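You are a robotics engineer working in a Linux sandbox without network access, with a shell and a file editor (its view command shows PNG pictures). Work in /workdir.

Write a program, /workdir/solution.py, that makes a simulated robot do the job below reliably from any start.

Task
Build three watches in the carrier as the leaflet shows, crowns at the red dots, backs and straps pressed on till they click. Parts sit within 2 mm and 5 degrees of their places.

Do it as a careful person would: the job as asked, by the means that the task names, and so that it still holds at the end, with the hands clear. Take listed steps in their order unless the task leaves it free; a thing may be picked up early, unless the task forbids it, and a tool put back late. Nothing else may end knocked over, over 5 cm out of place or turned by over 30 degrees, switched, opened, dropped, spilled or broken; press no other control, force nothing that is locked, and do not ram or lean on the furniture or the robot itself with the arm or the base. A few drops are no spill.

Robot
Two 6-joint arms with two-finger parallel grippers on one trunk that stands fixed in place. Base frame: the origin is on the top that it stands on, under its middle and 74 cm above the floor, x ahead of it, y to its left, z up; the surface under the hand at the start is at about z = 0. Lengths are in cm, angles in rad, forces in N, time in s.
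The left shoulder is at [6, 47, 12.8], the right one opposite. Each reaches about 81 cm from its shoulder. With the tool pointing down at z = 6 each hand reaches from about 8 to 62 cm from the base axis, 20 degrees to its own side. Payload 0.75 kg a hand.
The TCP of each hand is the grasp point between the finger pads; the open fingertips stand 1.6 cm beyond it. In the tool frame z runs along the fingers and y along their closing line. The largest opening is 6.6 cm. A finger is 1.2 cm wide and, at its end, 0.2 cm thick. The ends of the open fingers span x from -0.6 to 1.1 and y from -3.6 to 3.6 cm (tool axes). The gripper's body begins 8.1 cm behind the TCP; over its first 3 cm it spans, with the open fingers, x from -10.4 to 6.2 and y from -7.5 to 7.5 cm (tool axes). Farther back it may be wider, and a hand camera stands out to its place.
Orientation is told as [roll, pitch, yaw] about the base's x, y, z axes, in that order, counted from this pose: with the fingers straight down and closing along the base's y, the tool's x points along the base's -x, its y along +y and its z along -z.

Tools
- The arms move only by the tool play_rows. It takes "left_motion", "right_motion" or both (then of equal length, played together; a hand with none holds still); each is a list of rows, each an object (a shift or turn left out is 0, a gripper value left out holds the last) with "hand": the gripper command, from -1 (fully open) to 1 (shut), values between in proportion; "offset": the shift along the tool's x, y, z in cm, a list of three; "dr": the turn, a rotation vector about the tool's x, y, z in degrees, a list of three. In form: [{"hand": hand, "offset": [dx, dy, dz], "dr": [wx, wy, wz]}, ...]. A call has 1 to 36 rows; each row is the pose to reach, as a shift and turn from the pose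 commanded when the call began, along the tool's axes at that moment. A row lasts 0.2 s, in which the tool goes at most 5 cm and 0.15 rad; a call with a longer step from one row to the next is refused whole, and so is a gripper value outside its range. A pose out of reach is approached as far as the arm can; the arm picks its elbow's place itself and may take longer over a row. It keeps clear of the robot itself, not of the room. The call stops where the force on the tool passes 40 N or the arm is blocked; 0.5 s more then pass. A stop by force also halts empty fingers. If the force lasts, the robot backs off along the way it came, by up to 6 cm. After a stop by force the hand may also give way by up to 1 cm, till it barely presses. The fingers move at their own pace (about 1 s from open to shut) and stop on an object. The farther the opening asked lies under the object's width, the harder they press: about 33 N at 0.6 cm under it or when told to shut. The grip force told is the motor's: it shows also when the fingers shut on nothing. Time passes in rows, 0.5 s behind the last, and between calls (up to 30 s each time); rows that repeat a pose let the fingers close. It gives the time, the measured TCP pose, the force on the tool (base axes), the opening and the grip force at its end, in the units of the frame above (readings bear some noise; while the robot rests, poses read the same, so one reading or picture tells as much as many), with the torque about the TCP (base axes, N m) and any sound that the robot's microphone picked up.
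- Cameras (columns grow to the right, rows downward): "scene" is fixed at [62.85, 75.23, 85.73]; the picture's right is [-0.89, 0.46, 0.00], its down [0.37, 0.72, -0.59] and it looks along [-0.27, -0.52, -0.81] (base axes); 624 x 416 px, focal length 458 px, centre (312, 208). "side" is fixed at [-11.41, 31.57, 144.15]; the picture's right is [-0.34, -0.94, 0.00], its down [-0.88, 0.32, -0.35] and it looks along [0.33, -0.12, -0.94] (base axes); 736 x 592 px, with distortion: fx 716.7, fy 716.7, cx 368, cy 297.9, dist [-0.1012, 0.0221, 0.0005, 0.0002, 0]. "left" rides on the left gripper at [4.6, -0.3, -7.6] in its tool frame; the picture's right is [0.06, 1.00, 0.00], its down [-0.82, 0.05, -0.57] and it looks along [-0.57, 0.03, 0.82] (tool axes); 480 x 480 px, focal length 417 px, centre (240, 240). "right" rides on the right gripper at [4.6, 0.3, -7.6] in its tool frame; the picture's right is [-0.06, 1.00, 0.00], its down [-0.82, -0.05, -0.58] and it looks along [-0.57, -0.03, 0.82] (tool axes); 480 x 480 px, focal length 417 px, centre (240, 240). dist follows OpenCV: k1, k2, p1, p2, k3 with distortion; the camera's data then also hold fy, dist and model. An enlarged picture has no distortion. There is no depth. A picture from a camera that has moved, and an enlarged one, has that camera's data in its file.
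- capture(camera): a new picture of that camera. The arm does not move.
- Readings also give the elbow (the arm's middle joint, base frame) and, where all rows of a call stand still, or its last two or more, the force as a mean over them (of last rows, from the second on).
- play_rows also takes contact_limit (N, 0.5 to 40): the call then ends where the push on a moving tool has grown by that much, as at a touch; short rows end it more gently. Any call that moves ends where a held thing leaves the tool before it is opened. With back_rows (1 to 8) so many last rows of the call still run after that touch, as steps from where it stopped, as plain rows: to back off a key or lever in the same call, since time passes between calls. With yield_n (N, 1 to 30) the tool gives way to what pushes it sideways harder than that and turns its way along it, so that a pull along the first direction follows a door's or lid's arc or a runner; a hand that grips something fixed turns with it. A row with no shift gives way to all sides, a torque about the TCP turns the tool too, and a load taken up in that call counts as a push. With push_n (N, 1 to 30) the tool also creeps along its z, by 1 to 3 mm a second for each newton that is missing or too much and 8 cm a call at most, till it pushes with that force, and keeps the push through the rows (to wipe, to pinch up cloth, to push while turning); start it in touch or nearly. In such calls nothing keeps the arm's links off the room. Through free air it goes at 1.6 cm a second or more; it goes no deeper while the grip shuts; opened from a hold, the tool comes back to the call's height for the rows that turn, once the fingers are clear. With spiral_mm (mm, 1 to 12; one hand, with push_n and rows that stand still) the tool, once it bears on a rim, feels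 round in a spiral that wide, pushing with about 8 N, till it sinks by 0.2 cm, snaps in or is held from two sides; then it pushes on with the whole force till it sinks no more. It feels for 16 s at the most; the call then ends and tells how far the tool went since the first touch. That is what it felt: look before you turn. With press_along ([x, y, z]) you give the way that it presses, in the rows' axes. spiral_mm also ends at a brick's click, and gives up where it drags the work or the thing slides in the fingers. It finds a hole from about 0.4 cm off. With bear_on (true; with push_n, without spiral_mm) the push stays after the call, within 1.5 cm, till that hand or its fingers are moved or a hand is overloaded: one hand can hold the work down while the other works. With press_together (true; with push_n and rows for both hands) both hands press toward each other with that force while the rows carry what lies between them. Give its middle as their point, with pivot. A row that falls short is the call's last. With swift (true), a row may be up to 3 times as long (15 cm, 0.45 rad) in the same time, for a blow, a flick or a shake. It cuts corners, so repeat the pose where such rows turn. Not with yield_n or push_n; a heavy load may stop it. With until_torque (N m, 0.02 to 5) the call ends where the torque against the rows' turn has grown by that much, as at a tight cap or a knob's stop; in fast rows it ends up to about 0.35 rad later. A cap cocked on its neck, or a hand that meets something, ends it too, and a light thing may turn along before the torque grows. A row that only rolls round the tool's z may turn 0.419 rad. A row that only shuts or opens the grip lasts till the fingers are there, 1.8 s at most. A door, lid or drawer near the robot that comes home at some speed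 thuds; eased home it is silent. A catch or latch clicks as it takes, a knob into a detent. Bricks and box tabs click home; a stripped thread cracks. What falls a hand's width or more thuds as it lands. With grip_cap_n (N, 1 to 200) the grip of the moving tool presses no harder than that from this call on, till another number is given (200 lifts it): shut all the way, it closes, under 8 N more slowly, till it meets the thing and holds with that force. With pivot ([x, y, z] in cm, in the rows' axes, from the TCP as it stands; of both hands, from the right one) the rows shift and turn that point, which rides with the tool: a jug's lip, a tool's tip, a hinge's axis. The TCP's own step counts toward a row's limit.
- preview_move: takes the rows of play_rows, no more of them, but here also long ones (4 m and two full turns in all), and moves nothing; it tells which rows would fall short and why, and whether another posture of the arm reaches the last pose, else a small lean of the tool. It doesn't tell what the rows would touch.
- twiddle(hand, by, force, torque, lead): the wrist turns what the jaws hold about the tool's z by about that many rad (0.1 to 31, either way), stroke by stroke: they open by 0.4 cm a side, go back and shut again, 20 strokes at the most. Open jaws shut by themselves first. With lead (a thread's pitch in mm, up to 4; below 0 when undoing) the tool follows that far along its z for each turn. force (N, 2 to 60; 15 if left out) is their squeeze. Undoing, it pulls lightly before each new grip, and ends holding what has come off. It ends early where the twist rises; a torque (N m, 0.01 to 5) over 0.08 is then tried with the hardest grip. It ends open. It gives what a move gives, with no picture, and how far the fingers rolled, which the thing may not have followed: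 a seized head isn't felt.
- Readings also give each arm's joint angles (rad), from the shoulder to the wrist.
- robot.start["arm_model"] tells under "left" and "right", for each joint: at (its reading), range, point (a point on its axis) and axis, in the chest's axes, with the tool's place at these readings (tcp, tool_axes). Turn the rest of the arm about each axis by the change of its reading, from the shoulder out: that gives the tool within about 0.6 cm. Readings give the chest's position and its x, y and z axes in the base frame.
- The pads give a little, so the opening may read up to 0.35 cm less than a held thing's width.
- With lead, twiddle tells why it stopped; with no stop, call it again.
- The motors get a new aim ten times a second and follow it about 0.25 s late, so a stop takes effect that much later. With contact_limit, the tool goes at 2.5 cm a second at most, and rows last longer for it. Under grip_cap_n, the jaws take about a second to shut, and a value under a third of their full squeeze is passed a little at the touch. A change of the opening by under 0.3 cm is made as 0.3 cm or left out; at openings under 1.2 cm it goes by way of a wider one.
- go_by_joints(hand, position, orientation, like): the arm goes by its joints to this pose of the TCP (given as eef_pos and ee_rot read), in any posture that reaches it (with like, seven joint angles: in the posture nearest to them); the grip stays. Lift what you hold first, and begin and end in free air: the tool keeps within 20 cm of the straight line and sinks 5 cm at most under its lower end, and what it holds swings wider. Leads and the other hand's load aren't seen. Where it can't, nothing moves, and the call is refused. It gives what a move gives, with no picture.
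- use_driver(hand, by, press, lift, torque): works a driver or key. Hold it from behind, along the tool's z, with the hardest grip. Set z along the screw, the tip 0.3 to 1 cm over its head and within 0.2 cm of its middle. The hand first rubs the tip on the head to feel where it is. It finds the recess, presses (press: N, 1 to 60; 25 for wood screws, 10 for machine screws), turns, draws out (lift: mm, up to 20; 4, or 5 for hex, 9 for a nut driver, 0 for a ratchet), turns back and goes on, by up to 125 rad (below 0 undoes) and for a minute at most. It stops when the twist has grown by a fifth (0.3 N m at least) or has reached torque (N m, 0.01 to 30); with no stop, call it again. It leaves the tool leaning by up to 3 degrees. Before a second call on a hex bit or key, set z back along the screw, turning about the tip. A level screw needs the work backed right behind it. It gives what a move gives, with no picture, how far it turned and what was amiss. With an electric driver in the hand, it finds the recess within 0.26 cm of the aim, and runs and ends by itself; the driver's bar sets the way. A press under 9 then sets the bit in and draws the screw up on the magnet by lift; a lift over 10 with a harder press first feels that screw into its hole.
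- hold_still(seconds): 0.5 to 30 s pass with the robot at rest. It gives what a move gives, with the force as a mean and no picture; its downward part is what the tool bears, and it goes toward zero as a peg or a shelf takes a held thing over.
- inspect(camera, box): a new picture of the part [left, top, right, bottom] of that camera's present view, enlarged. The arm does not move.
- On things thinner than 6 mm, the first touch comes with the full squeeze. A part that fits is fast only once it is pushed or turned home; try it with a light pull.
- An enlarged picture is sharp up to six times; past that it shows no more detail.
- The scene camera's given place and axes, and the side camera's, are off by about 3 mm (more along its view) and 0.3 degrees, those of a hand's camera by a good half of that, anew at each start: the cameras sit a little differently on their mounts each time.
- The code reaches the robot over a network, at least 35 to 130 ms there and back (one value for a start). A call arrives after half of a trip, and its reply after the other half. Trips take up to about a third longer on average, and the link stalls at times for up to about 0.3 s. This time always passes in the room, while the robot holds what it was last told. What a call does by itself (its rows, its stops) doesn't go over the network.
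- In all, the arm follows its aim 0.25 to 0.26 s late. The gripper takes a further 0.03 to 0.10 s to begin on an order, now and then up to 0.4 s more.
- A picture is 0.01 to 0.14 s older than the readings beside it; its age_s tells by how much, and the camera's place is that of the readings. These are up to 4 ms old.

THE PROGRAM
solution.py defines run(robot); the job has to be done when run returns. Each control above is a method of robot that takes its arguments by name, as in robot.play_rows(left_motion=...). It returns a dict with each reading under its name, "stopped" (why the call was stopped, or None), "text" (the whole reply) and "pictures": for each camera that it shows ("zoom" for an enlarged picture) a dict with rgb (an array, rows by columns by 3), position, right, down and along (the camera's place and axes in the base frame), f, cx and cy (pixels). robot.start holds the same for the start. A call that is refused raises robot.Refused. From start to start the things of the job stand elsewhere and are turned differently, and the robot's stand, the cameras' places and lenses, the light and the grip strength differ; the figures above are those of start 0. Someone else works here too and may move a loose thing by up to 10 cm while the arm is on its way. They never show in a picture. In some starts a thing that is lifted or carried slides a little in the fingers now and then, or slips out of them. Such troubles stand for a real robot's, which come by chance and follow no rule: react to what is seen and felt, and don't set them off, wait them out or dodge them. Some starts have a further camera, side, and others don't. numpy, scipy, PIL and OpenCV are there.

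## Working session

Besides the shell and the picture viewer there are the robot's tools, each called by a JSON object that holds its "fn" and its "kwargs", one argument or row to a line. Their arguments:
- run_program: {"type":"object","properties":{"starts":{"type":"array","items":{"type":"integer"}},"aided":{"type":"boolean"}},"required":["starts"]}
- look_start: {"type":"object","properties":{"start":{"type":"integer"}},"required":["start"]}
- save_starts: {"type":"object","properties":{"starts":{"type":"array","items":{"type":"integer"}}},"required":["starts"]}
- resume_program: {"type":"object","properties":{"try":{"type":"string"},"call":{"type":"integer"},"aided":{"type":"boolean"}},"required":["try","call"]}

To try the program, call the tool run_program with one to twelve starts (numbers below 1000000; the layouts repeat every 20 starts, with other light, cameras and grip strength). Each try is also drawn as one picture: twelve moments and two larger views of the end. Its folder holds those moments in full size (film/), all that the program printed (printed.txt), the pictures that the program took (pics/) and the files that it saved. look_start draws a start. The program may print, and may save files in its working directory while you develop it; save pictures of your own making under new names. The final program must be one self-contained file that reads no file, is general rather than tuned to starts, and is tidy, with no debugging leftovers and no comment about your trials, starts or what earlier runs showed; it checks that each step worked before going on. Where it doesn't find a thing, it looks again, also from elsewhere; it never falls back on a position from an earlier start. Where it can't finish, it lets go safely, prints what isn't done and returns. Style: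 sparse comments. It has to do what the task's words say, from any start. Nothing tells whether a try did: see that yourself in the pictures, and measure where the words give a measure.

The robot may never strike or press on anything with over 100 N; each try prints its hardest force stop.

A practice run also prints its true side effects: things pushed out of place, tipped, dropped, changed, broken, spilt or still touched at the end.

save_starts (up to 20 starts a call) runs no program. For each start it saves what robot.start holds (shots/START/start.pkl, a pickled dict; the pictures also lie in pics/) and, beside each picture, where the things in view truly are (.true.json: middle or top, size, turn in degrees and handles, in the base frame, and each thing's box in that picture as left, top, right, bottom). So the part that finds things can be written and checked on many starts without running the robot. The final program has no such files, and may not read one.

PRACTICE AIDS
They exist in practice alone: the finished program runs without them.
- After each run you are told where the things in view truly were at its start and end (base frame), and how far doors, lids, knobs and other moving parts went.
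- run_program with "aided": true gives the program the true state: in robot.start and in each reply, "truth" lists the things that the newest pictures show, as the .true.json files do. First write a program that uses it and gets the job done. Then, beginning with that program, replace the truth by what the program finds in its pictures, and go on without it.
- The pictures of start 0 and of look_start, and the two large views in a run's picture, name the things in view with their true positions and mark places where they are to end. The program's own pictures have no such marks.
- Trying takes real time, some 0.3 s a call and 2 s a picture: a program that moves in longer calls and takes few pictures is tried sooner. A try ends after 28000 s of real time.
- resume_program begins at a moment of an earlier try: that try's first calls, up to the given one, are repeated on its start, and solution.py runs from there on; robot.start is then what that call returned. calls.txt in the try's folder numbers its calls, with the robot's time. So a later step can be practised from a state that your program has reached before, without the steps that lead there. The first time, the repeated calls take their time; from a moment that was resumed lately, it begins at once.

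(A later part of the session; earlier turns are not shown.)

```bash
cd /workdir && cat src/d_kin.py src/e_arm.py
```

```text
# ---------------------------------------------------------------- arms

JOINTS = [0, 1, 3, 4, 5, 6]
TIP = pose((0.25, 0, 1.6))


def read_pose(reply, side):
    return pose(reply[side + '_eef_pos'], Rotation.from_euler('xyz', reply[side + '_ee_rot']).as_matrix() @ DOWN)


def apart(A, B):
    """The shift and turn (base axes) that lead from pose A to pose B."""
    return np.r_[B[:3, 3] - A[:3, 3], turn_of(B[:3, :3] @ A[:3, :3].T)]


class Chain:
    def __init__(self, start, side):
        model = start['arm_model'][side]
        chest = pose(start['chest position'], np.array(start['chest axes']).T)
        self.at = np.array(model['at'])[JOINTS]
        self.limits = np.array(model['range'])[JOINTS]
        self.points = apply(chest, np.array(model['point'])[JOINTS])
        self.axes = unit(np.array(model['axis'])[JOINTS]) @ chest[:3, :3].T
        u, _, vt = np.linalg.svd(np.array(model['tool_axes']).T)
        self.tool = chest @ pose(model['tcp'], u @ vt)
        self.shoulder = self.points[1]

    def forward(self, q):
        T, points, axes = np.eye(4), [], []
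        for point, axis, R in zip(self.points, self.axes, turn(self.axes * (q - self.at)[:, None])):
            points.append(apply(T, point))
            axes.append(T[:3, :3] @ axis)
            T = T @ pose(point - R @ point, R)
        T = T @ self.tool
        return T, np.c_[np.cross(axes, T[:3, 3] - np.array(points)), axes].T

    def solve(self, goal, q):
        """The joint angles near q that give goal, or None."""
        q = np.array(q, float)
        scale = np.array([1, 1, 1, 20, 20, 20.0])
        for _ in range(40):
            T, J = self.forward(q)
            miss, J = apart(T, goal) * scale, J * scale[:, None]
            if norm(miss) < 1e-4:
                return q
            dq = np.linalg.solve(J.T @ J + 0.05 * np.eye(6), J.T @ miss)
            q += dq * min(1, 0.4 / np.abs(dq).max())
        return None


OPEN = 6.6
STIFFNESS = np.array([215, 215, 215, 27, 27, 27.0])


class Trouble(Exception):
    """A step did not work."""


class Missing(Trouble):
    """A thing is nowhere to be seen."""


def lifted(T, height):
    return pose((0, 0, height)) @ T


def upright(x, y, z, yaw=0.0):
    return flat(x, y, z, yaw) @ pose(R=DOWN)


class Arm:
    """One arm. Its hand pose is that of the point between the fingertips, levelled by what its camera has seen."""

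    def __init__(self, robot, side):
        self.robot, self.side = robot, side
        self.sign = 1 if side == 'left' else -1
        self.chain = Chain(robot.start, side)
        self.levels, self.carriers, self.mounts = [], [], []
        self.trim = np.zeros((2, 6))
        self.sent = self.held = self.grasp = self.width = None
        self.parked, self.clicks = False, 0
        self.take(robot.start)
        self.socket = inv(Picture(robot.start['pictures'][side]).told) @ self.read
        self.mount = self.socket @ TIP

    def listen(self, reply):
        self.clicks += bool(re.search('heard:.*(snap|click)', reply.get('text', '')))
        return reply

    def take(self, reply):
        self.reply = self.listen(reply)
        self.opening, self.squeeze = reply[self.side + '_opening'], reply[self.side + '_grip_force']
        self.note(read_pose(reply, self.side), np.array(reply[self.side + '_joint angles'])[JOINTS])
        return reply

    def note(self, read, joints):
        q = self.chain.solve(read, joints)
        self.read, self.q = read, joints if q is None else q

    # The readings are off by a tilt that changes slowly from place to place.

    def level(self, at):
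        if not self.levels:
            return np.eye(3)
        known = np.array(self.levels)
        weight = 1 / (((known[:, :2] - at[:2]) ** 2).sum(1) + 1) ** 2
        return turn([*(weight @ known[:, 2:] / weight.sum()), 0])

    def learn(self, pic, M):
        """Level the hand by a thing that lies flat, at M in the picture; gives the thing's pose."""
        tip = self.read @ TIP
        up = (tip @ inv(self.mount) @ M)[:3, 2]
        self.levels = [k for k in self.levels if norm(k[:2] - tip[:2, 3]) > 5]
        self.levels.append(np.r_[tip[:2, 3], np.arcsin([up[1], -up[0]])])
        pic.eye = self.hand @ inv(self.mount)
        T = pic.eye @ M
        return flat(*T[:3, 3], yaw_of(T))

    @property
    def hand(self):
        tip = self.read @ TIP
        return pose(tip[:3, 3], self.level(tip[:3, 3]) @ tip[:3, :3])

    def reading_for(self, hand):
        return pose(hand[:3, 3], self.level(hand[:3, 3]).T @ hand[:3, :3]) @ inv(TIP)

    def carrier(self, near=None):
        """The carrier's pose as this arm saw it from the nearest place."""
        at = (self.hand if near is None else near)[:3, 3]
        return min(self.carriers, key=lambda k: norm(k[0] - at))[1]

    def note_carrier(self, T):
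        at = self.hand[:3, 3]
        self.carriers = [k for k in self.carriers if norm(k[0] - at) > 5] + [(at, T)]

    def span(self, T):
        return norm((T[:3, 3] - self.chain.shoulder)[:2])

    def joints_for(self, hand):
        """The joint angles for a hand pose, with the wrist rolled the least from where it is; None if there are none."""
        goal = self.reading_for(hand)
        out = goal[:3, 3] - self.chain.shoulder
        base = -self.sign * np.arctan2(out[1], out[0])
        bend = np.interp(self.span(goal), [15, 35, 50, 58], [0, 1, 2, 3])
        seed = [base, 0.4 * bend - 0.4, 2.5 - 0.6 * bend, 0, 1.0 + 0.2 * bend,
                wrap(base + self.sign * yaw_of(goal @ pose(R=DOWN)))]
        q = self.chain.solve(goal, seed)
        if q is None:
            return None
        q[5] = wrap(q[5])
        return q if (q > self.chain.limits[:, 0] + 0.03).all() and (q < self.chain.limits[:, 1] - 0.03).all() else None

    def friction(self, q):
        """How far each joint's aim must lead it to slide it down and to slide it up."""
        r = self.span(self.chain.forward(q)[0])
        down = [-2.5, np.interp(r, [20, 33, 45, 57], [-19, -33, -41, -51]), -14, -2, -4, -3]
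        up = [3, np.interp(r, [20, 33, 45, 57], [3, -2, -5, -8]), 2, 3, 3, 3]
        return np.array([down, up]) * 1e-3 + self.trim

    def anchor(self):
        """Make the commanded pose a known one; the hand is in free air."""
        goal = lifted(self.read, 1.0)
        self.take(self.robot.go_by_joints(
            hand=self.side, position=goal[:3, 3].tolist(), like=list(self.reply[self.side + '_joint angles']),
            orientation=Rotation.from_matrix(goal[:3, :3] @ DOWN).as_euler('xyz').tolist()))
        self.sent = goal

    def play(self, aims, opening=None, **options):
        """Play rows through the joint aims."""
        rows, last = [], self.sent
        for T in (self.chain.forward(q)[0] for q in aims):
            step = apart(last, T)
            count = int(max(norm(step[:3]) / 4.8, norm(step[3:]) / 0.145)) + 1
            for k in range(1, count + 1):
                rows.append(pose(last[:3, 3] + step[:3] * k / count, turn(step[3:] * k / count) @ last[:3, :3]))
            last = T
        for k in range(0, len(rows), 36):
            motion = [step_of(inv(self.sent) @ T) for T in rows[k:k + 36]]
            self.sent = rows[k:k + 36][-1]
            self.send(motion, opening, **options)
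            if self.reply['stopped']:
                self.sent = None
                break
        return self.reply

    def send(self, steps, opening=None, **options):
        rows = [{'offset': [float(v) for v in s[:3]], 'dr': np.degrees(s[3:]).tolist()} for s in steps]
        if opening is not None:
            rows[0]['hand'] = float(np.clip(1 - opening / 3.3, -1, 1))
        return self.take(self.robot.play_rows(**{self.side + '_motion': rows}, **options))

    def fingers(self, opening, **options):
        self.send([np.zeros(6)] * 2, opening, **options)

    def follow(self, path, opening=None):
        """Run through the joint angles of path, with the aims led against sag and friction."""
        path = np.vstack([self.q, path])
        lead = np.clip(np.diff(path, axis=0) / 3e-4, -1, 1)
        bands = np.array([self.friction(q) for q in path[1:]])
        aims = path[1:] + bands.mean(1) + lead * (bands[:, 1] - bands[:, 0]) / 2
        self.play([aims[0] - path[1] + path[0], *aims, aims[-1], path[-1] + bands[-1].mean(0)], opening)
        if self.sent is None:
            raise Trouble('the %s arm was stopped: %s' % (self.side, self.reply['stopped']))
        return lead[-1]

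    def travel(self, goal, height=7.0, opening=None):
        """Go up to height, across and down to the hand pose goal."""
        end = self.joints_for(goal)
        if end is None:
            raise Trouble('the %s arm cannot reach %s' % (self.side, np.round(goal[:3, 3])))
        if self.sent is None:
            self.anchor()
        self.parked = False
        here, there = self.read[:3, 3], self.reading_for(goal)[:3, 3]
        up, down = max(0, height - self.hand[2, 3]), max(0, height - goal[2, 3])
        count = int(max(norm(there - here) / 3.0, abs(end[5] - self.q[5]) / 0.1)) + 3
        across = (1 - np.cos(np.linspace(0, np.pi, count + 1)[1:])) / 4 + np.linspace(0, 0.5, count + 1)[1:]
        plan = [(0, up * s) for s in np.linspace(0, 1, int(np.ceil(up / 2.5)) + 1)[1:]]
        plan += [(s, up + (down - up) * s) for s in across]
        plan += [(1, down * s) for s in np.linspace(1, 0, int(np.ceil(down / 2)) + 1)[1:]]
        path, keep = [], min(self.span(self.read), self.span(goal), 22)
        for s, rise in plan:
            q = self.q + s * (end - self.q)
            T = pose(here + s * (there - here) + [0, 0, rise], self.chain.forward(q)[0][:3, :3])
            out = (T[:3, 3] - self.chain.shoulder) * [1, 1, 0]
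            T[:3, 3] += unit(out) * max(0, keep - norm(out))
            found = self.chain.solve(T, q)
            path.append(np.clip(q if found is None else found, *(self.chain.limits + [0.02, -0.02]).T))
        self.follow(path, opening)
        if norm(self.hand[:3, 3] - goal[:3, 3]) > 2.5:
            self.sent = None
            raise Trouble('the %s arm fell short' % self.side)

    def step(self, goal, learn=True):
        """One straight move to the hand pose goal. The elbow, which is coarse, is spared where a slight lean will do."""
        target = self.reading_for(goal)
        T, J = self.chain.forward(self.q)
        miss = apart(self.read @ TIP, target @ TIP)
        J[:3] += np.cross(J[3:].T, T[:3, :3] @ TIP[:3, 3]).T
        use, weight = [0, 1, 4, 5], np.array([1, 1, 1, 0.3, 0.3, 4])
        change = np.zeros(6)
        change[use] = np.linalg.lstsq(J[:, use] * weight[:, None], miss * weight, rcond=None)[0]
        if norm(miss[:3]) > 0.6 or norm((J @ change - miss)[3:]) > 0.016:
            q = self.chain.solve(target, self.q)
            if q is None:
                raise Trouble('the %s arm cannot reach' % self.side)
            change = q - self.q
        change *= np.abs(change) * np.maximum(norm(J[:3], axis=0), 3) > [0.02, 0.04, 0.02, 0.02, 0.02, 0.02]
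        count = int(max(norm(miss[:3]) / 1.0, norm(miss[3:]) / 0.06)) + 1
        end = self.q + change
        lead = self.follow([self.q + change * k / count for k in range(1, count + 1)])
        if learn:
            short = np.clip(end - self.q, -0.005, 0.005)
            self.trim += short * np.where(np.outer([-1, 1], lead) > 0, 0.25, 0.06 * (lead != 0))
            self.trim = np.clip(self.trim, -0.008, 0.008)

    def settle(self, goal, across=0.15, height=0.2, tries=3, learn=True):
        for k in range(tries + 1):
            miss = apart(self.hand, goal)
            if norm(miss[:2]) < across and abs(miss[2]) < height and norm(miss[3:]) < 0.02:
                return True
            if k < tries:
                self.step(goal, learn)
        return False

    def press(self, point, forces, sway=0.0):
        """Press straight down at a point of the hand, with each force in turn until it clicks.
        With sway, the wrist adds to the first force a sideways push that goes round."""
        T, J = self.chain.forward(self.q)
        J = J[:3] + np.cross(J[3:].T, T[:3, :3] @ apply(TIP, point)).T
        give = 0.01 * self.level(self.hand[:3, 3]) @ J / STIFFNESS
        band = self.friction(self.q)
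        rest = self.q + band.mean(0)
        slide = rest + [0, np.ptp(band[:, 1]) / 2, 0, 0, 0, 0]
        angles = np.arange(16 if sway else 0) * np.pi / 4
        circle = sway * np.c_[np.cos(angles), np.sin(angles)] @ give[:2] * [1, 0, 0, 1, 1, 0]
        last, clicks = 0, self.clicks
        for force in forces:
            ramp = [slide - give[2] * f for f in (*np.arange(last, force, 3), force)]
            self.play([*ramp, *(() if last else ramp[-1] + circle), ramp[-1], ramp[-1]])
            last = force
            if self.clicks > clicks or self.sent is None or self.reply[self.side + '_contact_force'][2] > 36:
                break
        if self.sent is not None:
            self.play([rest - give[2] * last * s for s in (0.75, 0.5, 0.25, 0, 0)])

    def look(self):
        pic = Picture(self.listen(self.robot.capture(camera=self.side))['pictures'][self.side])
        self.note(pic.told @ self.socket, self.q)
        if len(self.mounts) < 3 and self.opening > 6.4:
            told = self.socket @ TIP
            found = max((fit(pic, finger_shape(OPEN), told @ pose((0, 0, z)), [0.3] * 3 + [0.003] * 3, slide=25,
                             reach=16, fingers=True) for z in (-0.3, 0.3)), key=lambda f: f.count)
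            if found.share > 0.75:
                self.mounts.append(step_of(inv(told) @ found.M))
                self.mount = told @ step_pose(np.median(self.mounts, 0))
        pic.eye = self.hand @ inv(self.mount)
        pic.blocked = [(finger_shape(self.opening, 8), self.mount)]
        return pic

    def enlarge(self, pic, at, size):
        """An enlarged picture, size cm wide, round the point at of pic's camera."""
        half = int(np.clip(size / 2 * pic.f / at[2], 42, 200))
        u, v = np.clip(np.round(pic.project(at)), half, pic.size - half).astype(int).tolist()
        reply = self.listen(self.robot.inspect(camera=self.side, box=[u - half, v - half, u + half, v + half]))
        zoom = Picture(reply['pictures']['zoom'])
        zoom.eye, zoom.blocked = pic.eye, pic.blocked
        return zoom
```

```bash
cd /workdir && cat hooks.py survey.py body_drop.py body_main.py dr.py ep.sh sm.sh lg.sh mp.py ov.py dev.py st1.py
```

```text
# ================= development hooks
import pickle, time, sys, traceback, resource
cv2.setNumThreads(1)
np.set_printoptions(suppress=True, linewidth=200)
_T0 = time.time(); _fit = fit; _fits = []; _n = [0]; _job = [None]; _LOG = []
_out = []; _calls = [0]
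def say(*a):
    if not _out: _out.append(open('log.txt', 'w', buffering=1))
    _out[0].write(' '.join(map(str, ('[%4.0f c%d]' % (max(x.reply.get('clock', 0) for x in _job[0].arms.values()), _calls[0]), *a))) + '\n')
def _name(shape):
    j = _job[0]
    if shape is j.shape: return 'carrier'
    return next((p.name for p in j.parts if p.shape is shape), '?')
def fit(pic, shape, M0, doubt, others=(), ground='mat', slide=0, reach=8, **k):
    f = _fit(pic, shape, M0, doubt, others, ground, slide, reach, **k)
    if sys._getframe(1).f_code.co_name not in ('attempt',) and hasattr(pic, 'eye') and _job[0].shape is not None:
        d = step_of(inv(M0) @ f.M)
        if VERBOSE: say('    fit p%d %s share %.2f n %d err %.2f moved' % (pic.n, _name(shape), f.share, f.count, f.error), np.round(d[:3], 2), np.round(np.degrees(d[3:]), 1))
        pic.fits = [g for g in getattr(pic, 'fits', []) if g[0] is not shape] + [(shape, f)]
        _keep(dict(n=pic.n, name=_name(shape), M0=M0, M=f.M, doubt=doubt, ground=ground, slide=slide, reach=reach, share=f.share, tint=next((p.tint for p in _job[0].parts if p.shape is shape), None),
                         others=[(_name(s), next((p.tint for p in _job[0].parts if p.shape is s), None), M) for s, M in others], opening=pic.opening))
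        im = pic.rgb[..., ::-1].astype(np.uint8).copy()
        for _, g in pic.fits:
            if hasattr(g, 'marks'):
                for uv, ok in zip(pic.project(apply(g.M, g.marks.X)), g.good):
                    cv2.circle(im, tuple(int(v) for v in np.round(uv * 8)), 6, (0, 255, 0) if ok else (0, 0, 255), -1, cv2.LINE_AA, 3)
        cv2.imwrite('o%03d.jpg' % pic.n, im[::-1, ::-1], [cv2.IMWRITE_JPEG_QUALITY, 92])
    return f
def _keep(d):
    with open('stream.pkl', 'ab') as f: pickle.dump(d, f)
_look = Arm.look
def _look2(self):
    pic = _look(self); _n[0] += 1; pic.n = _n[0]; pic.opening = self.opening
    _keep(dict(n=pic.n, side=self.side, png=cv2.imencode('.png', pic.rgb.astype(np.uint8))[1], f=pic.f, centre=pic.centre, size=pic.size, told=pic.told, eye=pic.eye, mount=self.mount, opening=self.opening))
    return pic
Arm.look = _look2
_enlarge = Arm.enlarge
def _enlarge2(self, pic, at, size):
    z = _enlarge(self, pic, at, size); _n[0] += 1; z.n = _n[0]; z.opening = self.opening
    _keep(dict(n=z.n, side=self.side, png=cv2.imencode('.png', z.rgb.astype(np.uint8))[1], f=z.f, centre=z.centre, size=z.size, told=z.told, eye=z.eye, mount=self.mount, opening=self.opening))
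    return z
Arm.enlarge = _enlarge2
_level = Part.lies_level
def _level2(self):
    if sys._getframe(1).f_code.co_name == 'inspect':
        say(' seen p%d' % _n[0], self.name, _s(inv(self.seat) @ self.at), self.seated() if self.fault()[0] < 2 else 'away')
        if TRUTH and self.name == 'cell' and self.fault()[0] < 2:
            at = _job[0].carrier @ self.at
            t = _job[0].arms['left'].robot.r.capture(camera='scene').get('truth') or []; _calls[0] += 1
            say('  CELL', [x['centre'] for x in t if 'cell' in x['name'] and norm(np.subtract(x['centre'][:2], at[:2, 3])) < 3])
    return _level(self)
Part.lies_level = _level2
def _trace(cls, name, show):
    old = getattr(cls, name)
    def new(self, *a, **k):
        try:
            r = old(self, *a, **k)
        except Trouble as e:
            say('  !', name, e); raise
        show(self, r, *a, **k); return r
    setattr(cls, name, new)
def _p(T): return np.round(np.r_[T[:3, 3], np.degrees(yaw_of(T) if T[2, 2] > 0 else heading_of(T))], 2)
def _s(T): d = step_of(T); return '%s %s' % (np.round(d[:3], 2), np.round(np.degrees(d[3:]), 1))
def _servo(self, r, arm, observe, goal, *a, **k):
    g = arm.grasp if arm.held else np.eye(4); m = apart(goal() @ g, arm.hand @ g); say('  servo', r, 'p%d' % _n[0], np.round(m[:3], 2), np.round(np.degrees(m[3:]), 1), 'r %.0f' % arm.span(arm.hand))
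_trace(Job, 'servo', _servo)
_trace(Job, 'find', lambda s, r, part: say('FOUND', part.label, _p(r if r is not None else part.at), 'p%d' % _n[0]))
_trace(Job, 'pick', lambda s, r, arm, part, hold, grip, T: say(' picked', part.label, arm.side, 'heading %.0f lean %.0f' % (np.degrees(heading_of(grip)), np.degrees(np.arccos(-grip[2, 2]))), 'opening', arm.opening, arm.reply[arm.side + '_grip_force'], _s(arm.grasp @ grip)))
_trace(Job, 'put', lambda s, r, arm, spot: say(' put', 'seat' if spot is None else spot[:2, 3]))
_trace(Job, 'install', lambda s, r, part: say('INSTALL', part.label, part.done, 'real %.0f' % (time.time() - _T0), 'MB', resource.getrusage(0).ru_maxrss // 1024))
_trace(Job, 'press', lambda s, r, part: say(' pressed', part.label, part.clicked))
_trace(Job, 'nudge', lambda s, r, part: say(' nudged', part.label, 'proud %.2f' % part.proud))
_trace(Job, 'find_carrier', lambda s, r: say('carrier', _p(s.carrier), [p.label for p in s.parts[:3]]))
_send = Arm.send
def _send2(self, steps, opening=None, **o):
    r = _send(self, steps, opening, **o)
    if r['stopped'] or 'heard' in r['text']: say('   EVENT', (r['stopped'] or '')[:90], [l for l in r['text'].split('\n') if 'heard' in l])
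    if opening is not None and len(steps) == 2: say('   fingers %.2f ->' % opening, self.opening, r[self.side + '_grip_force'], _p(self.hand))
    if sys._getframe(2).f_code.co_name == 'press': say('   press', r[self.side + '_contact_force'], _p(self.hand))
    return r
Arm.send = _send2
_armed = [None]; _rng = np.random.default_rng(int(time.time() * 1e6) % 2**32); DROP = 0; _dropped_parts = set()
_put = Job.put
def _put2(self, arm, spot):
    if DROP and arm.held not in _dropped_parts and _rng.random() < DROP: _armed[0] = arm; _dropped_parts.add(arm.held)
    try: _put(self, arm, spot)
    finally: _armed[0] = None
Job.put = _put2
_strays = strays; _last_truth = [None]
def strays(pic, kind, tint, xy, reach):
    r = _strays(pic, kind, tint, xy, reach); j = _job[0]
    say('  strays p%d' % pic.n, 'known' if pic.known else '', np.round(xy, 1), '; '.join('%.2f %s t%.0f' % (m, _p(T @ pose(bounds(kind).mean(0))), np.degrees(tilt_of(T))) for m, T in r[:3]))
    _keep(dict(n=pic.n, name='stray', kind=kind, tint=tint, xy=xy, reach=reach, eye=pic.eye, tints=j.tints, truth=_last_truth[0], share=0,
               known=[(_name(s), next((p.tint for p in j.parts if p.shape is s), None), M) for s, M in pic.known]))
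    return r
_search = Job.search
def _search2(self, part, places):
    if DROP and len(places):
        for heading in np.radians([70, -70]):
            arm = min(self.arms.values(), key=lambda arm: norm(places[0] - arm.chain.shoulder[:2]))
            pic = self.shoot(arm, *places[0], heading, 18.0)
            if pic: self.dropped(pic, part, places[0], 11)
    yield from _search(self, part, places)
Job.search = _search2
class _Robot:
    def __init__(self, r):
        self.r = r; self.start = r.start; self.Refused = r.Refused
        if RESUME: _calls[0] = RESUME[0]
        if not all(s in r.start.get('pictures', {}) for s in ('left', 'right')):
            self.start = dict(r.start); self.start.update(self.hold_still(seconds=1.0))
            self.start['pictures'] = {s: self.capture(camera=s)['pictures'][s] for s in ('left', 'right')}
            self.start['arm_model'] = r.start['arm_model']
    def __getattr__(self, name):
        def call(**k):
            drop = False
            if name == 'play_rows' and _armed[0]:
                arm = _armed[0]; key = arm.side + '_motion'
                if key in k and len(k[key]) > 6:
                    n = int(_rng.integers(2, len(k[key]) - 1)); rows = [dict(r) for r in k[key][:n + 2]]
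                    rows[n - 1]['hand'] = float(1 - (arm.opening + 0.7) / 3.3); k = dict(k, **{key: rows}); _armed[0] = None; drop = True
            reply = getattr(self.r, name)(**k); _calls[0] += 1
            if drop: reply = dict(reply, stopped='HARNESS drop')
            return reply
        return call
_guesses = Job.guesses
def _guesses2(self, part):
    n = len(self.shots)
    for g in _guesses(self, part):
        say('  guess', _p(g)); yield g
_shoot = Job.shoot; _sweep = [0]
def _shoot2(self, *a, **k):
    _sweep[0] += 1
    if _sweep[0] > SHOTS: raise SystemError('too many views')
    return _shoot(self, *a, **k)
Job.shoot = _shoot2; Job.guesses = _guesses2; SHOTS = 50
_recover = Job.recover
def _truth(job, name=None):
    r = job.arms['left'].robot.r; seen = {}
    for cam in ('scene', 'side', 'left', 'right'):
        try: t = r.capture(camera=cam).get('truth') or []; _calls[0] += 1
        except Exception: continue
        for x in (t['things'] if isinstance(t, dict) and 'things' in t else t): seen[x['name'], tuple(x.get('centre', ()))] = x
    key = {'holed': 'holed', 'buckle': 'buckle', 'back': 'back', 'case': 'case', 'board': 'board', 'cell': 'cell', None: ''}[name]
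    _last_truth[0] = [x for x in seen.values() if key in x['name']]
    return ['%s %s y%s t%s' % (x['name'].split()[0], x.get('centre'), x.get('yaw'), x.get('tilt')) for x in seen.values() if key in x['name']]
_part = [None]
def _recover2(self, blind=False):
    _recover(self, blind); part = _part[0]
    if TRUTH and part.at is None: say('  TRUTH', part.name, '; '.join(_truth(self, part.name)), 'trail', np.round(part.trail).tolist())
Job.recover = _recover2; TRUTH = False
_STATES = {}
def _save(job):
    _STATES[_calls[0]] = pickle.dumps(dict(
        parts=[(p.name, p.lane, p.tint, p.at, p.trail, p.done) for p in job.parts], carrier=job.carrier, tints=job.tints,
        arms={s: {k: getattr(a, k) for k in ('levels', 'carriers', 'mounts', 'trim', 'sent', 'parked', 'mount', 'socket')} for s, a in job.arms.items()}))
    pickle.dump(_STATES, open('state.pkl', 'wb'))
def _restore(job, data):
    d = pickle.loads(data); job.carrier = d['carrier']; job.prepare(d['tints'])
    for p, (name, lane, tint, at, last, done) in zip(job.parts, d['parts']): p.at, p.trail, p.done = at, last, done
    for s, a in job.arms.items(): a.__dict__.update(d['arms'][s])
_install = Job.install
def _install2(self, part):
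    _part[0] = part; _sweep[0] = 0; _save(self)
    try: _install(self, part)
    except SystemError as e: say('   ! GAVE UP', part.label, e, '; '.join(_truth(self, part.name))); print('gave up', part.label)
    _save(self)
Job.install = _install2
def _main(robot, body):
    job = _job[0] = Job(_Robot(robot))
    try:
        if RESUME and RESUME[1]:
            import base64; _restore(job, base64.b64decode(RESUME[1])); job.find_carrier = lambda: None
        body(job)
    except BaseException:
        say(traceback.format_exc()); sys.stdout.write(traceback.format_exc()[-300:])
    finally:
        print('real', time.time() - _T0)
def survey(job, at, name, heights=(6,), headings=(0,60,-60,120,-120,180), R=110):
    out=[]
    for arm in job.arms.values():
        for h in headings:
            for height in heights:
                c=apply(arm.carrier(),at)
                hand=flat(c[0],c[1],c[2]+height,np.radians(h))@upright(-0.55*height,0,0)
                if job.strain(arm,hand,0)>1.5: continue
                try:
                    job.go(arm,hand,OPEN)
                    pic=job.sight(arm,True)
                except Trouble as e:
                    say(e); continue
                uv=pic.project(apply(pic.M,at)); uv=np.clip(np.round(uv),R,480-R)
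                z=arm.robot.inspect(camera=arm.side,box=[int(uv[0]-R),int(uv[1]-R),int(uv[0]+R),int(uv[1]+R)])['pictures']['zoom']
                out.append(dict(n=pic.n,M=pic.M,zoom=z,side=arm.side))
                pickle.dump(out,open(name+'.pkl','wb'))
VERBOSE=True; ATTEMPTS=12; SHOTS=16; TRUTH=True; DROP=0.7
def print(*a): say('   P', *a)
def body(job):
    job.find_carrier()
    for part in job.parts:
        if not part.done and (part.base is None or part.base.done): job.install(part)
    sys.stdout.write('missing %s\n' % [p.label for p in job.parts if not p.done])
def run(robot): _main(robot, body)
VERBOSE=True; ATTEMPTS=12; SHOTS=40; TRUTH=True
def body(job):
    job.find_carrier()
    for part in job.parts:
        if not part.done and (part.base is None or part.base.done): job.install(part)
    print('missing',[p.label for p in job.parts if not p.done])
def run(robot): _main(robot, body)
import re,sys,glob,ast
import numpy as np
for d in sorted(glob.glob('runs/%s*'%sys.argv[1])):
    print('==',d); cur=[]
    for l in open(d+'/log.txt'):
        if 'fit p' in l: continue
        cur.append(l)
        if ' INSTALL ' in l or 'GAVE UP' in l:
            txt=''.join(cur); cur=[]
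            drops=[]
            for m in re.finditer(r'TRUTH \w+ (.*) trail (.*)',txt):
                tr=ast.literal_eval(m[2]); best=[]
                for e in m[1].split('; '):
                    k=re.match(r'(\w+) (\[.*\]) y(\S+) t(\S+)',e)
                    if k and tr: c=ast.literal_eval(k[2]); best.append((np.hypot(c[0]-tr[0][0],c[1]-tr[0][1]),k[1],c,k[3],k[4]))
                tint=re.search(r'of the (\w+) watch',l)[1]
                best=sorted(b for b in best if b[1] in (tint,'framed','silver'))
                drops.append('d%.0f %s y%s t%s'%(best[0][0],best[0][2],best[0][3][:-2],best[0][4]) if best else '?')
            P=re.findall(r'   P (.*)',txt); ok='True' in l
            if P or not ok: print(l[:12],re.search(r'(\w+)( strap)? of the (\w+)',l).group(1,3),'OK' if ok else 'FAIL','H' if 'HARNESS' in txt else '-','%d troubles'%len(P),' | '.join(drops[:2]))
# sh ep.sh RUN_startN FROM TO : the log between two times, without the routine lines
awk -v a=$2 -v b=$3 '{t=substr($0,2,4)+0} t>=a&&t<=b' runs/$1/log.txt | grep -v -E 'fit p|   press |   ! (pick|put|find|servo)|CELL|fingers [0-9.]+ ->|servo True' | sed -E 's/ +/ /g; s/\[ /[/g; s/^\[([0-9]+) c[0-9]+\]/\1/; s/ of the (\w+) watch/ \1/' | cut -c1-${W:-130}
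# summary of the notable lines
for r in "$@"; do for d in runs/$r*; do echo == $d; grep -E '^\[.*\](   ! |   EVENT|   TRUTH|   servo False| INSTALL.*False|  seen.*False|  pressed.*False| Traceback)' $d/log.txt | grep -v "heard: snap" | cut -c1-${W:-150} | head -${N:-30}; done; done
for r in "$@"; do echo == $r; grep -v 'fit p' runs/$r*/log.txt | cut -c1-200; done
# python mp.py RUN_startN:n,n,... ... [cols] : montage of raw pictures
from dev import *
ims=[]
for a in sys.argv[2:]:
    r,ns=a.split(':'); pics,_=load(r)
    for n in ns.split(','):
        im=(255*(pics[int(n)]['rgb'][::-1,::-1,::-1]/255)**0.8).astype(np.uint8); im=cv2.resize(im,(480,480))
        cv2.putText(im,r[-2:]+':'+n,(5,20),0,0.6,(255,255,255),2); ims.append(im)
mont('v/a.png',ims,int(sys.argv[1]))
import sys,glob,cv2,pickle
from mont import mont
ims=[]; run=None
for a in sys.argv[1:]:
    if '_' in a: d=glob.glob(f'runs/{a}*')[0]; continue
    im=cv2.imread(f'{d}/o{int(a):03d}.jpg')
    if im is None:
        f=open(d+'/stream.pkl','rb')
        while 1:
            e=pickle.load(f)
            if 'png' in e and e['n']==int(a): break
        im=cv2.imdecode(e['png'],1)[::-1,::-1,::-1].copy()
    cv2.putText(im,d.split('start')[-1]+'/'+a,(5,20),0,.7,(0,255,255),2); ims.append(im)
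mont('v/a.png',ims,min(len(ims),3 if len(ims) not in(4,7,8) else 4))
import pickle,glob,sys,time
for f in sorted(glob.glob('/workdir/src/*.py')): exec(compile(open(f).read(),f,'exec'))
from dbg import overlay
from mont import mont
rad=np.radians; deg=np.degrees
np.set_printoptions(suppress=True,linewidth=200)
def start(i): return pickle.load(open(f'/workdir/shots/{i}/start.pkl','rb'))
def repic(d):
    p=Picture.__new__(Picture); p.__dict__.update(d); p.blocked=[(finger_shape(d["opening"],8),d["mount"])]; return p
def survey(n):
    return [(s,repic(d)) for s,d in pickle.load(open(glob.glob(f'/workdir/runs/0[12][90]_start{n}/log.pkl')[0],'rb'))]
SURV=[20,21,23,27,29,31,33,38]
def load(run):
    d=glob.glob(f'/workdir/runs/{run}*')[0]
    if glob.glob(d+'/stream.pkl'):
        P,L=[],[]; f=open(d+'/stream.pkl','rb')
        try:
            while 1:
                e=pickle.load(f); (P if 'png' in e else L).append(e)
        except Exception: pass
    else: P,L=pickle.load(open(d+'/log.pkl','rb'))
    pics={}
    for d in P:
        d=dict(d); d['rgb']=cv2.imdecode(d.pop('png'),1); pics[d['n']]=d
    return pics,L
def shp(name,tint,opening=None):
    return shape_of('carrier',TINTS) if name=='carrier' else finger_shape(opening,8) if name=='?' else shape_of(name,tint)
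def refit(pics,e,**k):
    p=repic(pics[e['n']]); a=dict(M0=e['M0'],doubt=e['doubt'],ground=e['ground'],slide=e['slide'],reach=e['reach'],others=[(shp(n,t,e['opening']),M) for n,t,M in e['others']]); a.update(k)
    return p,fit(p,shp(e['name'],e['tint']),**a)
def crop(p,fs,c,R=100,S=3,gain=1.4):
    im=overlay(p,fs,S,gain); return cv2.getRectSubPix(im,(2*R*S,2*R*S),(float(c[0])*S,float(c[1])*S))[::-1,::-1].copy()
def last(L,n,name): return [e for e in L if e['n']==n and e['name']==name][-1]
import re,glob,sys,numpy as np
np.set_printoptions(suppress=True,linewidth=200)
out={}
for f in sorted(glob.glob('runs/%s*/log.txt'%sys.argv[1])):
    L=[l for l in open(f) if 'fit p' not in l]
    cur=None
    for l in L:
        m=re.search(r'picked (\w+) .* watch (\w+) heading (\S+) lean (\d+)',l)
        if m: cur=[m.group(1),m.group(2)[0],m.group(3),m.group(4),[]]; continue
        m=re.search(r'servo (\w+) p\d+ \[(.*?)\] \[(.*?)\] r (\d+)',l)
        if m and cur: cur[4].append((m.group(1)[0],np.array(m.group(2).split(),float),int(m.group(4))))
        m=re.search(r'seen p\d+ (\w+) \[(.*?)\] \[(.*?)\] (\w+)',l)
        if m and cur:
            if m.group(4)!='away': out.setdefault(cur[0],[]).append('%s %s h%s l%s r%d | %s | seen %s %s'%(f[14:16],cur[1],cur[2],cur[3],cur[4][-1][2],' '.join('%s%s'%(a,b) for a,b,_ in cur[4][:6]),m.group(2),m.group(4)))
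            cur=None
for k in sys.argv[2].split(','):
    print(k); print('\n'.join(out.get(k,[])))
```

```bash
cd /workdir && python dr.py 044 | cut -c1-170
```

```text
== runs/044_start62
[ 174 c89] I ('case', 'black') OK H 1 troubles d1 [31.9, 29.4, 0.5] y-96 t0
[ 375 c210]  ('board', 'pink') OK H 1 troubles d3 [26.0, 3.2, 1.2] y-89 t0
[ 467 c270]  ('board', 'black') OK H 1 troubles d5 [38.3, 16.0, 0.2] y86 t180
[ 565 c308]  ('board', 'white') FAIL - 0 troubles 
[ 947 c575]  ('cell', 'pink') FAIL H 9 troubles d5 [28.6, 6.7, 1.7] y-94 t26 | d1 [28.5, 6.9, 1.5] y-90 t16
[1138 c714]  ('back', 'pink') OK H 1 troubles d3 [31.3, -15.5, 0.3] y-89 t0
[1295 c810]  ('back', 'black') OK H 1 troubles d3 [28.3, -5.2, 1.7] y-100 t15
[1444 c897]  ('back', 'white') OK H 2 troubles d2 [21.1, -27.4, 1.6] y-86 t0 | d4 [35.0, -0.1, 2.7] y-86 t0
[1552 c966]  ('buckle', 'pink') OK H 1 troubles d2 [34.1, -31.3, 1.5] y-87 t2
[1730 c1083] ('buckle', 'black') FAIL H 4 troubles d6 [30.8, -24.9, 1.7] y-87 t17 | d2 [30.9, -24.9, 1.7] y-87 t17
[2042 c1286] ('buckle', 'white') OK H 2 troubles d1 [27.5, 0.2, 2.2] y-94 t0
[2150 c1352] ('holed', 'pink') OK H 1 troubles d4 [37.1, -31.8, 1.3] y-87 t0
[2338 c1439] ('holed', 'black') FAIL H 4 troubles d4 [28.8, -4.7, 1.2] y-84 t1 | d0 [28.8, -4.7, 1.2] y-84 t1
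[2903 c1862] ('holed', 'white') FAIL H 12 troubles d3 [41.0, -5.8, 2.1] y-77 t13 | d3 [29.1, -3.8, 1.6] y-93 t3
== runs/044_start64
[ 183 c98] I ('case', 'pink') OK H 1 troubles d2 [32.8, -7.3, 2.3] y-87 t8
[ 297 c153]  ('case', 'black') FAIL H 1 troubles d5 [31.2, 15.9, 1.1] y107 t167
[ 461 c254]  ('case', 'white') FAIL - 5 troubles d1 [27.5, 18.1, 0.5] y87 t0 | d1 [27.4, 18.1, 0.5] y86 t0
[ 592 c337]  ('board', 'pink') OK H 2 troubles d5 [34.1, 13.4, 1.4] y-85 t5
[ 864 c565]  ('cell', 'pink') OK H 3 troubles d5 [35.6, 14.3, 0.7] y-79 t20 | d1 [35.6, 14.3, 0.7] y-79 t20
[1076 c719]  ('buckle', 'pink') FAIL H 4 troubles d3 [33.2, -15.1, 0.3] y-101 t1 | ?
[1177 c788]  ('holed', 'pink') OK H 2 troubles ?
== runs/044_start65
[ 221 c116]  ('case', 'black') FAIL H 4 troubles d8 [29.5, 42.6, 0.5] y96 t0 | d1 [29.5, 42.6, 0.5] y96 t0
[ 267 c142]  ('case', 'white') OK - 1 troubles 
[ 480 c267]  ('board', 'pink') FAIL H 3 troubles d3 [30.0, -8.0, 1.9] y-90 t0 | d3 [30.0, -8.0, 1.9] y-90 t0
[ 570 c323]  ('board', 'white') OK H 2 troubles d4 [37.8, 11.2, 1.2] y-85 t0
[ 711 c439]  ('cell', 'white') OK H 1 troubles d1 [31.1, 4.5, 1.2] y-88 t0
[1074 c682]  ('back', 'pink') FAIL H 1 troubles d4 [32.4, -5.3, 2.3] y-77 t26
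[1192 c761]  ('back', 'white') OK H 1 troubles d4 [23.0, -20.4, 0.6] y-72 t11
[1323 c847]  ('buckle', 'pink') OK H 1 troubles d4 [30.1, -23.9, 2.0] y-83 t12
[1500 c954]  ('buckle', 'white') FAIL H 4 troubles d5 [28.6, -14.9, 0.5] y-97 t8 | d1 [29.8, -13.9, 0.6] y-87 t6
[1868 c1214] ('holed', 'pink') OK H 8 troubles ? | ?
[1994 c1294] ('holed', 'white') OK H 1 troubles d6 [35.6, -19.9, 1.1] y-76 t8
== runs/044_start66
[ 131 c44]   ('case', 'pink') FAIL - 0 troubles 
[ 269 c124]  ('case', 'black') OK H 3 troubles d1 [30.3, 16.0, 0.5] y-135 t0 | d1 [30.3, 16.0, 0.5] y-135 t0
[ 439 c233]  ('board', 'black') OK H 1 troubles d2 [37.1, 9.7, 2.7] y-88 t9
[ 516 c287]  ('board', 'white') OK H 1 troubles d0 [49.2, 27.0, 1.5] y-83 t0
[ 747 c463]  ('cell', 'white') FAIL H 4 troubles d1 [35.4, 4.1, 1.2] y92 t180 | d1 [35.4, 4.1, 1.2] y92 t180
[ 972 c583]  ('back', 'black') OK H 3 troubles d0 [25.7, -3.9, 1.3] y-89 t0 | d0 [25.7, -3.9, 1.3] y-89 t0
[1106 c669]  ('back', 'white') OK H 1 troubles d3 [30.9, -7.4, 2.2] y-93 t12
[1518 c927]  ('buckle', 'black') FAIL H 3 troubles d5 [38.0, -33.1, 1.9] y-76 t1 | d1 [33.0, -14.8, 0.6] y103 t177
[1626 c997]  ('buckle', 'white') OK H 1 troubles d3 [33.6, -18.4, 1.5] y-71 t2
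[1765 c1069] ('holed', 'black') OK H 1 troubles d3 [29.9, -7.4, 2.1] y-95 t0
== runs/044_start68
[ 153 c86] I ('case', 'pink') OK H 1 troubles d0 [34.8, 15.9, 0.5] y-20 t0
[ 405 c233]  ('board', 'pink') OK H 1 troubles d2 [29.1, 2.5, 2.0] y-89 t23
[ 662 c393]  ('board', 'black') OK H 9 troubles d3 [35.4, 3.0, 2.3] y-89 t12
[ 984 c587]  ('cell', 'pink') FAIL H 4 troubles d0 [42.7, 13.6, 1.5] y-89 t0 | d0 [42.7, 13.6, 1.5] y-89 t0
[1536 c1171] ('cell', 'black') OK H 5 troubles d4 [34.6, 3.3, 2.2] y-92 t10 | d1 [25.1, -1.5, 1.4] y-89 t1
[1711 c1302] ('cell', 'white') FAIL H 3 troubles d1 [42.5, 28.7, 1.5] y-89 t0 | d3 [24.8, -0.6, 1.6] y-90 t24
[2091 c1594] ('back', 'pink') OK H 6 troubles d4 [31.7, -29.0, 1.6] y-74 t26 | d1 [25.5, -0.9, 2.1] y-90 t12
[2390 c1803] ('back', 'white') OK H 2 troubles d1 [34.4, -8.2, 2.1] y-109 t26
[2766 c2063] ('buckle', 'pink') FAIL H 3 troubles d1 [39.7, -34.3, 1.4] y-66 t0 | d3 [27.6, -15.2, 1.9] y89 t171
[2872 c2133] ('buckle', 'black') OK - 1 troubles d1 [43.5, -42.7, 1.4] y-66 t0
[3039 c2246] ('buckle', 'white') OK H 2 troubles d6 [31.4, -17.4, 1.5] y-135 t28
[3400 c2489] ('holed', 'pink') FAIL H 7 troubles d5 [42.9, -26.6, 1.1] y-82 t14 | d0 [42.9, -26.6, 1.1] y-81 t14
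[3618 c2625] ('holed', 'black') FAIL H 11 troubles d6 [36.6, -19.5, 0.9] y108 t168
[3870 c2797] ('holed', 'white') OK H 3 troubles d5 [40.1, -25.2, 1.2] y-69 t8
== runs/044_start69
[ 147 c83] I ('case', 'pink') OK H 1 troubles d2 [28.0, 23.4, 0.5] y-109 t0
[ 298 c159]  ('case', 'black') FAIL H 2 troubles d1 [60.2, 34.6, 0.5] y128 t0 | d1 [60.2, 34.6, 0.5] y128 t0
[ 379 c209]  ('case', 'white') OK H 2 troubles d4 [43.4, 45.7, 0.5] y-19 t0
[ 510 c294]  ('board', 'pink') OK H 1 troubles d3 [27.2, -4.6, 1.2] y-89 t0
[ 628 c368]  ('board', 'white') OK H 1 troubles d2 [38.9, 5.5, 1.6] y-71 t163
[ 806 c524]  ('cell', 'pink') OK H 2 troubles d4 [39.6, 19.3, 0.7] y-90 t0 | d1 [39.6, 19.4, 0.7] y-88 t0
[ 920 c625]  ('cell', 'white') OK H 1 troubles d1 [35.2, 4.0, 1.2] y-90 t0
[1014 c679]  ('back', 'pink') FAIL H 1 troubles d3 [35.3, -14.8, 0.6] y86 t164
[1062 c714]  ('back', 'white') OK - 1 troubles 
[1374 c933]  ('buckle', 'pink') OK H 1 troubles d4 [28.0, -10.0, 1.8] y-101 t23
[1531 c1029] ('holed', 'pink') OK H 1 troubles d5 [43.4, -10.2, 1.4] y-86 t6
[1630 c1093] ('holed', 'white') OK H 1 troubles d11 [41.7, -29.5, 1.3] y-115 t0
== runs/044_start70
[ 164 c93] I ('case', 'pink') OK H 1 troubles d2 [30.4, 31.4, 0.5] y-133 t0
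[ 288 c170]  ('case', 'white') OK H 1 troubles d1 [32.2, 21.6, 0.5] y75 t0
[ 410 c243]  ('board', 'pink') OK H 1 troubles d5 [50.2, 27.8, 1.5] y-89 t0
[1235 c905]  ('board', 'black') FAIL H 12 troubles d2 [35.8, 9.6, 2.7] y-88 t0 | d0 [25.4, 4.0, 1.2] y-90 t0
[1362 c975]  ('board', 'white') FAIL H 2 troubles d1 [36.3, 7.9, 2.5] y-93 t17 | d3 [30.3, 4.4, 1.2] y64 t180
[1588 c1157] ('cell', 'pink') OK H 4 troubles d4 [30.1, 2.9, 1.7] y-89 t0 | d0 [30.1, 3.1, 1.7] y-89 t0
[1717 c1245] ('back', 'pink') OK H 1 troubles d5 [29.9, -18.7, 1.4] y-102 t25
[2193 c1574] ('back', 'black') FAIL H 7 troubles d5 [26.4, -34.0, 1.2] y-98 t16 | d1 [28.5, 4.1, 1.7] y-91 t0
[2328 c1666] ('back', 'white') OK H 1 troubles d4 [31.6, -11.5, 1.6] y-114 t16
[2542 c1804] ('buckle', 'black') OK H 1 troubles d5 [36.2, -33.9, 1.8] y-100 t3
[2681 c1891] ('buckle', 'white') OK H 2 troubles d0 [42.2, -20.0, 1.5] y-100 t2 | d0 [42.2, -20.0, 1.5] y-93 t2
[2785 c1955] ('holed', 'pink') OK H 1 troubles ?
[3085 c2136] ('holed', 'black') OK H 2 troubles d6 [41.9, 3.9, 1.3] y95 t180 | d1 [42.1, 4.4, 1.3] y97 t180
== runs/044_start72
[ 298 c193]  ('case', 'white') OK H 1 troubles d0 [28.2, 7.9, 2.1] y-74 t17
[ 432 c287]  ('board', 'pink') OK H 2 troubles d3 [33.9, 1.7, 1.6] y-96 t15
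[ 600 c398]  ('board', 'white') FAIL H 4 troubles d3 [44.6, 37.3, 1.3] y-90 t21 | d1 [44.6, 37.3, 1.3] y-90 t21
[ 775 c575]  ('cell', 'pink') OK H 3 troubles d7 [32.4, 12.6, 2.7] y-91 t7 | d1 [32.4, 12.6, 2.7] y-91 t7
[1019 c758]  ('cell', 'black') OK H 4 troubles d1 [32.5, 12.6, 2.6] y-91 t7 | d1 [32.6, 12.6, 2.6] y-99 t7
[1162 c854]  ('back', 'pink') OK H 2 troubles d1 [24.8, -28.4, 1.6] y-91 t0 | d4 [30.9, -3.8, 2.7] y-86 t0
[1298 c948]  ('back', 'black') OK - 1 troubles 
[1450 c1050] ('back', 'white') OK H 1 troubles d0 [29.3, 0.8, 1.7] y-90 t14
[1558 c1119] ('buckle', 'pink') OK H 1 troubles d2 [27.2, -9.7, 0.5] y-96 t4
[1709 c1217] ('buckle', 'black') OK H 1 troubles d3 [37.6, -35.1, 1.5] y-92 t2
[2176 c1527] ('holed', 'black') OK H 4 troubles d0 [23.2, 0.8, 1.2] y-94 t1 | d1 [23.4, 0.5, 1.2] y-90 t1
[2363 c1647] ('holed', 'white') OK H 2 troubles d8 [37.1, -19.9, 1.3] y-93 t0 | d0 [37.1, -19.9, 1.3] y-93 t0
```

```bash
cd /workdir; sh ep.sh 044_start62 640 947 | grep -v -E 'strays p[0-9]+ (known )?\[[^]]*\] *$' | head -50; echo; sh ep.sh 044_start62 1560 1730 | head -40
```

```text
645 P the fingers missed the cell pink
670 P the fingers missed the cell pink
682 P the cell pink is not where it was put
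682 TRUTH cell silver [28.5, 6.9, 1.5] y-90.0 t16; silver [42.8, 33.5, 1.5] y-96.0 t0; silver [41.9, 26.1, 1.5] y-96.0 t0 trail [[
688 strays p132 known [28.6 6.2] 1.50 [28.99 6.29 1.46 -91.62] t18
695 strays p133 known [28.6 6.2] 1.54 [28.98 6.18 1.66 -91.31] t17
700 strays p134 known [28.6 6.2] 1.65 [29.33 6.46 0.87 -91.22] t20
700 guess [29.25 6.46 0.67 -91.22]
705 strays p135 known [29.3 6.5] 1.65 [28.87 6.64 1.42 -91.68] t10
710 seen p137 cell [-14.8 -6.24 -0.39] [8.3 5.5 2.5] away
710 FOUND cell pink [-6.85 -6.48 0.09 2.22] p137
724 P the fingers missed the cell pink
747 P the fingers missed the cell pink
770 P the fingers missed the cell pink
795 EVENT stopped in row 5 (left hand): the held thing left the tool; the commanded pose is now the []
795 P the left arm was stopped: stopped in row 5 (left hand): the held thing left the tool; the commanded pose is now the measured
800 TRUTH cell silver [28.5, 6.9, 1.6] y-90.0 t17; silver [42.8, 33.5, 1.5] y-96.0 t0; silver [41.9, 26.1, 1.5] y-96.0 t0 trail [[
811 strays p162 known [28.6 6.1] 1.47 [29.01 6.32 1.5 -91.57] t18
819 strays p163 known [28.6 6.1] 1.50 [28.98 6.18 1.63 -91.46] t17
824 strays p164 known [28.6 6.1] 1.67 [29.33 6.47 0.91 -90.85] t20
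824 guess [29.26 6.47 0.7 -90.85]
828 strays p165 known [29.3 6.5] 1.65 [28.88 6.68 1.43 -91.54] t11
833 seen p167 cell [-14.83 -6.2 -0.41] [15.9 0.1 1.1] away
833 FOUND cell pink [-6.88 -6.44 0.07 0.75] p167
848 picked cell pink left heading 90 lean 6 opening 2.06 4.6 [-0.05 0. 0.01] [-0. -0.1 0. ]
860 seen p181 cell [-3.87 -9.68 -0.84] [-1.2 -0.2 0. ] away
860 put [4. -10.]
885 picked cell pink right heading 90 lean 0 opening 2.06 4.9 [0.06 -0. 0.04] [-0. 0.3 0. ]
902 seen p200 cell [0.04 0.14 0.09] [-0.1 0.4 0.4] True
902 put seat
924 seen p206 cell [-0.02 0.14 -0.06] [1.6 1.1 -0.1] True
924 nudged cell pink proud 0.13
947 seen p213 cell [0.07 0.15 -0.1 ] [-0.6 -0. -0.5] True
947 nudged cell pink proud 0.00
947 INSTALL cell pink False real 886 MB 193
947 guess [42.5 26.17 1.37 -98.31]

1560 FOUND buckle strap black [38.95 -41.51 1.17 -83.46] p340
1575 picked buckle strap black right heading 90 lean 0 opening 2.14 8.3 [0.16 0. 0.03] [-0. 0. 0.]
1578 EVENT HARNESS drop []
1578 P the right arm was stopped: HARNESS drop
1583 TRUTH buckle black [30.8, -24.9, 1.7] y-87.0 t17; white [33.1, -22.7, 1.4] y-88.0 t0; pink [28.1, -8.1, 2.2] y-89.0 t0 trail 
1588 strays p344 known [31.6 -18.7] 1.79 [32.75 -25.12 0.91 -86.09] t7; 1.73 [33.85 -25.02 1.03 94.29] t2
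1596 strays p345 [31.6 -18.7] 1.81 [32.06 -25.06 2.27 -86.58] t9; 1.78 [33.28 -24.96 2.27 96.38] t5; 1.61 [34.63 -24.94 2.03 96.38
1601 strays p346 known [31.6 -18.7] 1.63 [31.96 -25.14 2.29 -86.16] t4; 1.44 [33.34 -25.09 1.81 94.63] t13; 1.36 [31.05 -25.18 1.9
1601 guess [36.55 -24.86 1.98 -86.16]
1606 strays p347 [32. -25.2] 1.80 [32.4 -25.52 0.78 -84.76] t4; 1.73 [33.74 -25.4 0.75 95.11] t5
1606 FOUND buckle strap black [36.94 -25.11 0.06 -84.76] p347
1619 servo False p352 [0.69 0.13 0.35] [0.4 -0.9 0.1] r 36
1619 P the fingers did not get down round the buckle strap black
1621 TRUTH buckle black [30.9, -24.9, 1.7] y-87.0 t17; white [33.2, -22.7, 1.4] y-88.0 t0; pink [28.1, -8.1, 2.2] y-89.0 t0 trail 
1626 strays p353 known [32.4 -25.5] 1.81 [32.2 -25.19 1.57 -85.1 ] t2; 1.71 [33.51 -25.09 1.61 94.83] t1
1634 strays p354 [32.4 -25.5] 1.90 [31.65 -25.35 3.18 -86.59] t11; 1.68 [32.88 -25.36 2.57 96.58] t9; 1.52 [34.11 -25.2 2.93 99.55
1638 strays p355 [32.4 -25.5] 1.66 [31.65 -25.58 1.73 -85.88] t10; 1.61 [32.96 -25.49 1.97 93.67] t10
1638 guess [36.24 -25.25 2.08 -85.88]
1643 strays p356 [31.7 -25.6] 1.80 [32.4 -25.41 0.91 -84.59] t9; 1.66 [33.34 -25.38 1.46 93.34] t8
1643 FOUND buckle strap black [36.85 -24.97 -0.2 -84.59] p356
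1663 servo False p363 [0.15 -0.02 0.32] [0.4 1.1 0.1] r 34
1663 P the fingers did not get down round the buckle strap black
1665 TRUTH buckle black [30.9, -24.7, 1.7] y-90.0 t16; white [33.2, -22.3, 1.4] y-86.0 t0; pink [28.1, -8.1, 2.2] y-89.0 t0 trail 
1670 strays p364 known [32.3 -25.4] 1.73 [32.16 -25.14 2.13 -85.44] t1; 1.58 [32.66 -25. 1.67 -82.51] t14; 1.58 [30.87 -25.18 2.06
1678 strays p365 [32.3 -25.4] 1.75 [32.99 -25.08 2.07 92.33] t17; 1.68 [31.66 -25.48 2.1 -86.25] t5; 1.62 [30.63 -25.2 1.93 -86.59
1683 strays p366 [32.3 -25.4] 1.85 [31.55 -25.37 1.81 -86.49] t22; 1.73 [33. -25.32 1.74 92.45] t11
1683 guess [35.95 -25.09 3.16 -86.49]
1687 strays p367 [31.6 -25.4] 1.73 [31.66 -25.32 1.29 -87.44] t14; 1.41 [33.44 -25.59 1.46 96.66] t9
1687 FOUND buckle strap black [36.26 -25.12 1.61 -87.44] p367
1710 servo False p375 [-0.26 0.16 0.18] [0.6 -0.3 -0.1] r 36
1710 P the fingers did not get down round the buckle strap black
1712 TRUTH buckle black [31.0, -24.7, 1.7] y-90.0 t15; white [33.3, -22.2, 1.4] y-87.0 t0; pink [28.1, -8.1, 2.2] y-89.0 t0 trail 
1718 strays p376 known [31.7 -25.3] 1.64 [32.3 -24.96 1.77 -84.62] t3; 1.54 [32.69 -24.86 1.48 -82.47] t13; 1.43 [33.67 -25.38 1.6
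1725 strays p377 [31.7 -25.3] 1.68 [32.87 -24.91 2.49 95.22] t21; 1.65 [30.71 -25.04 2.32 -86.71] t17; 1.62 [33.88 -24.77 2.79 97.
1730 strays p378 [31.7 -25.3] 1.67 [31.72 -25.25 1.44 -85.68] t18; 1.66 [33.09 -25.25 1.7 91.92] t10; 1.50 [30.77 -25.28 0.74 -90.
1730 guess [36.21 -24.9 2.4 -85.68]
1730 ! GAVE UP buckle strap black too many views black [31.0, -24.7, 1.7] y-90.0 t15; white [33.3, -22.2, 1.4] y-87.0 t0; pink [28
1730 P gave up buckle strap black
1730 guess [38.62 -22.38 0.53 -84.41]
```

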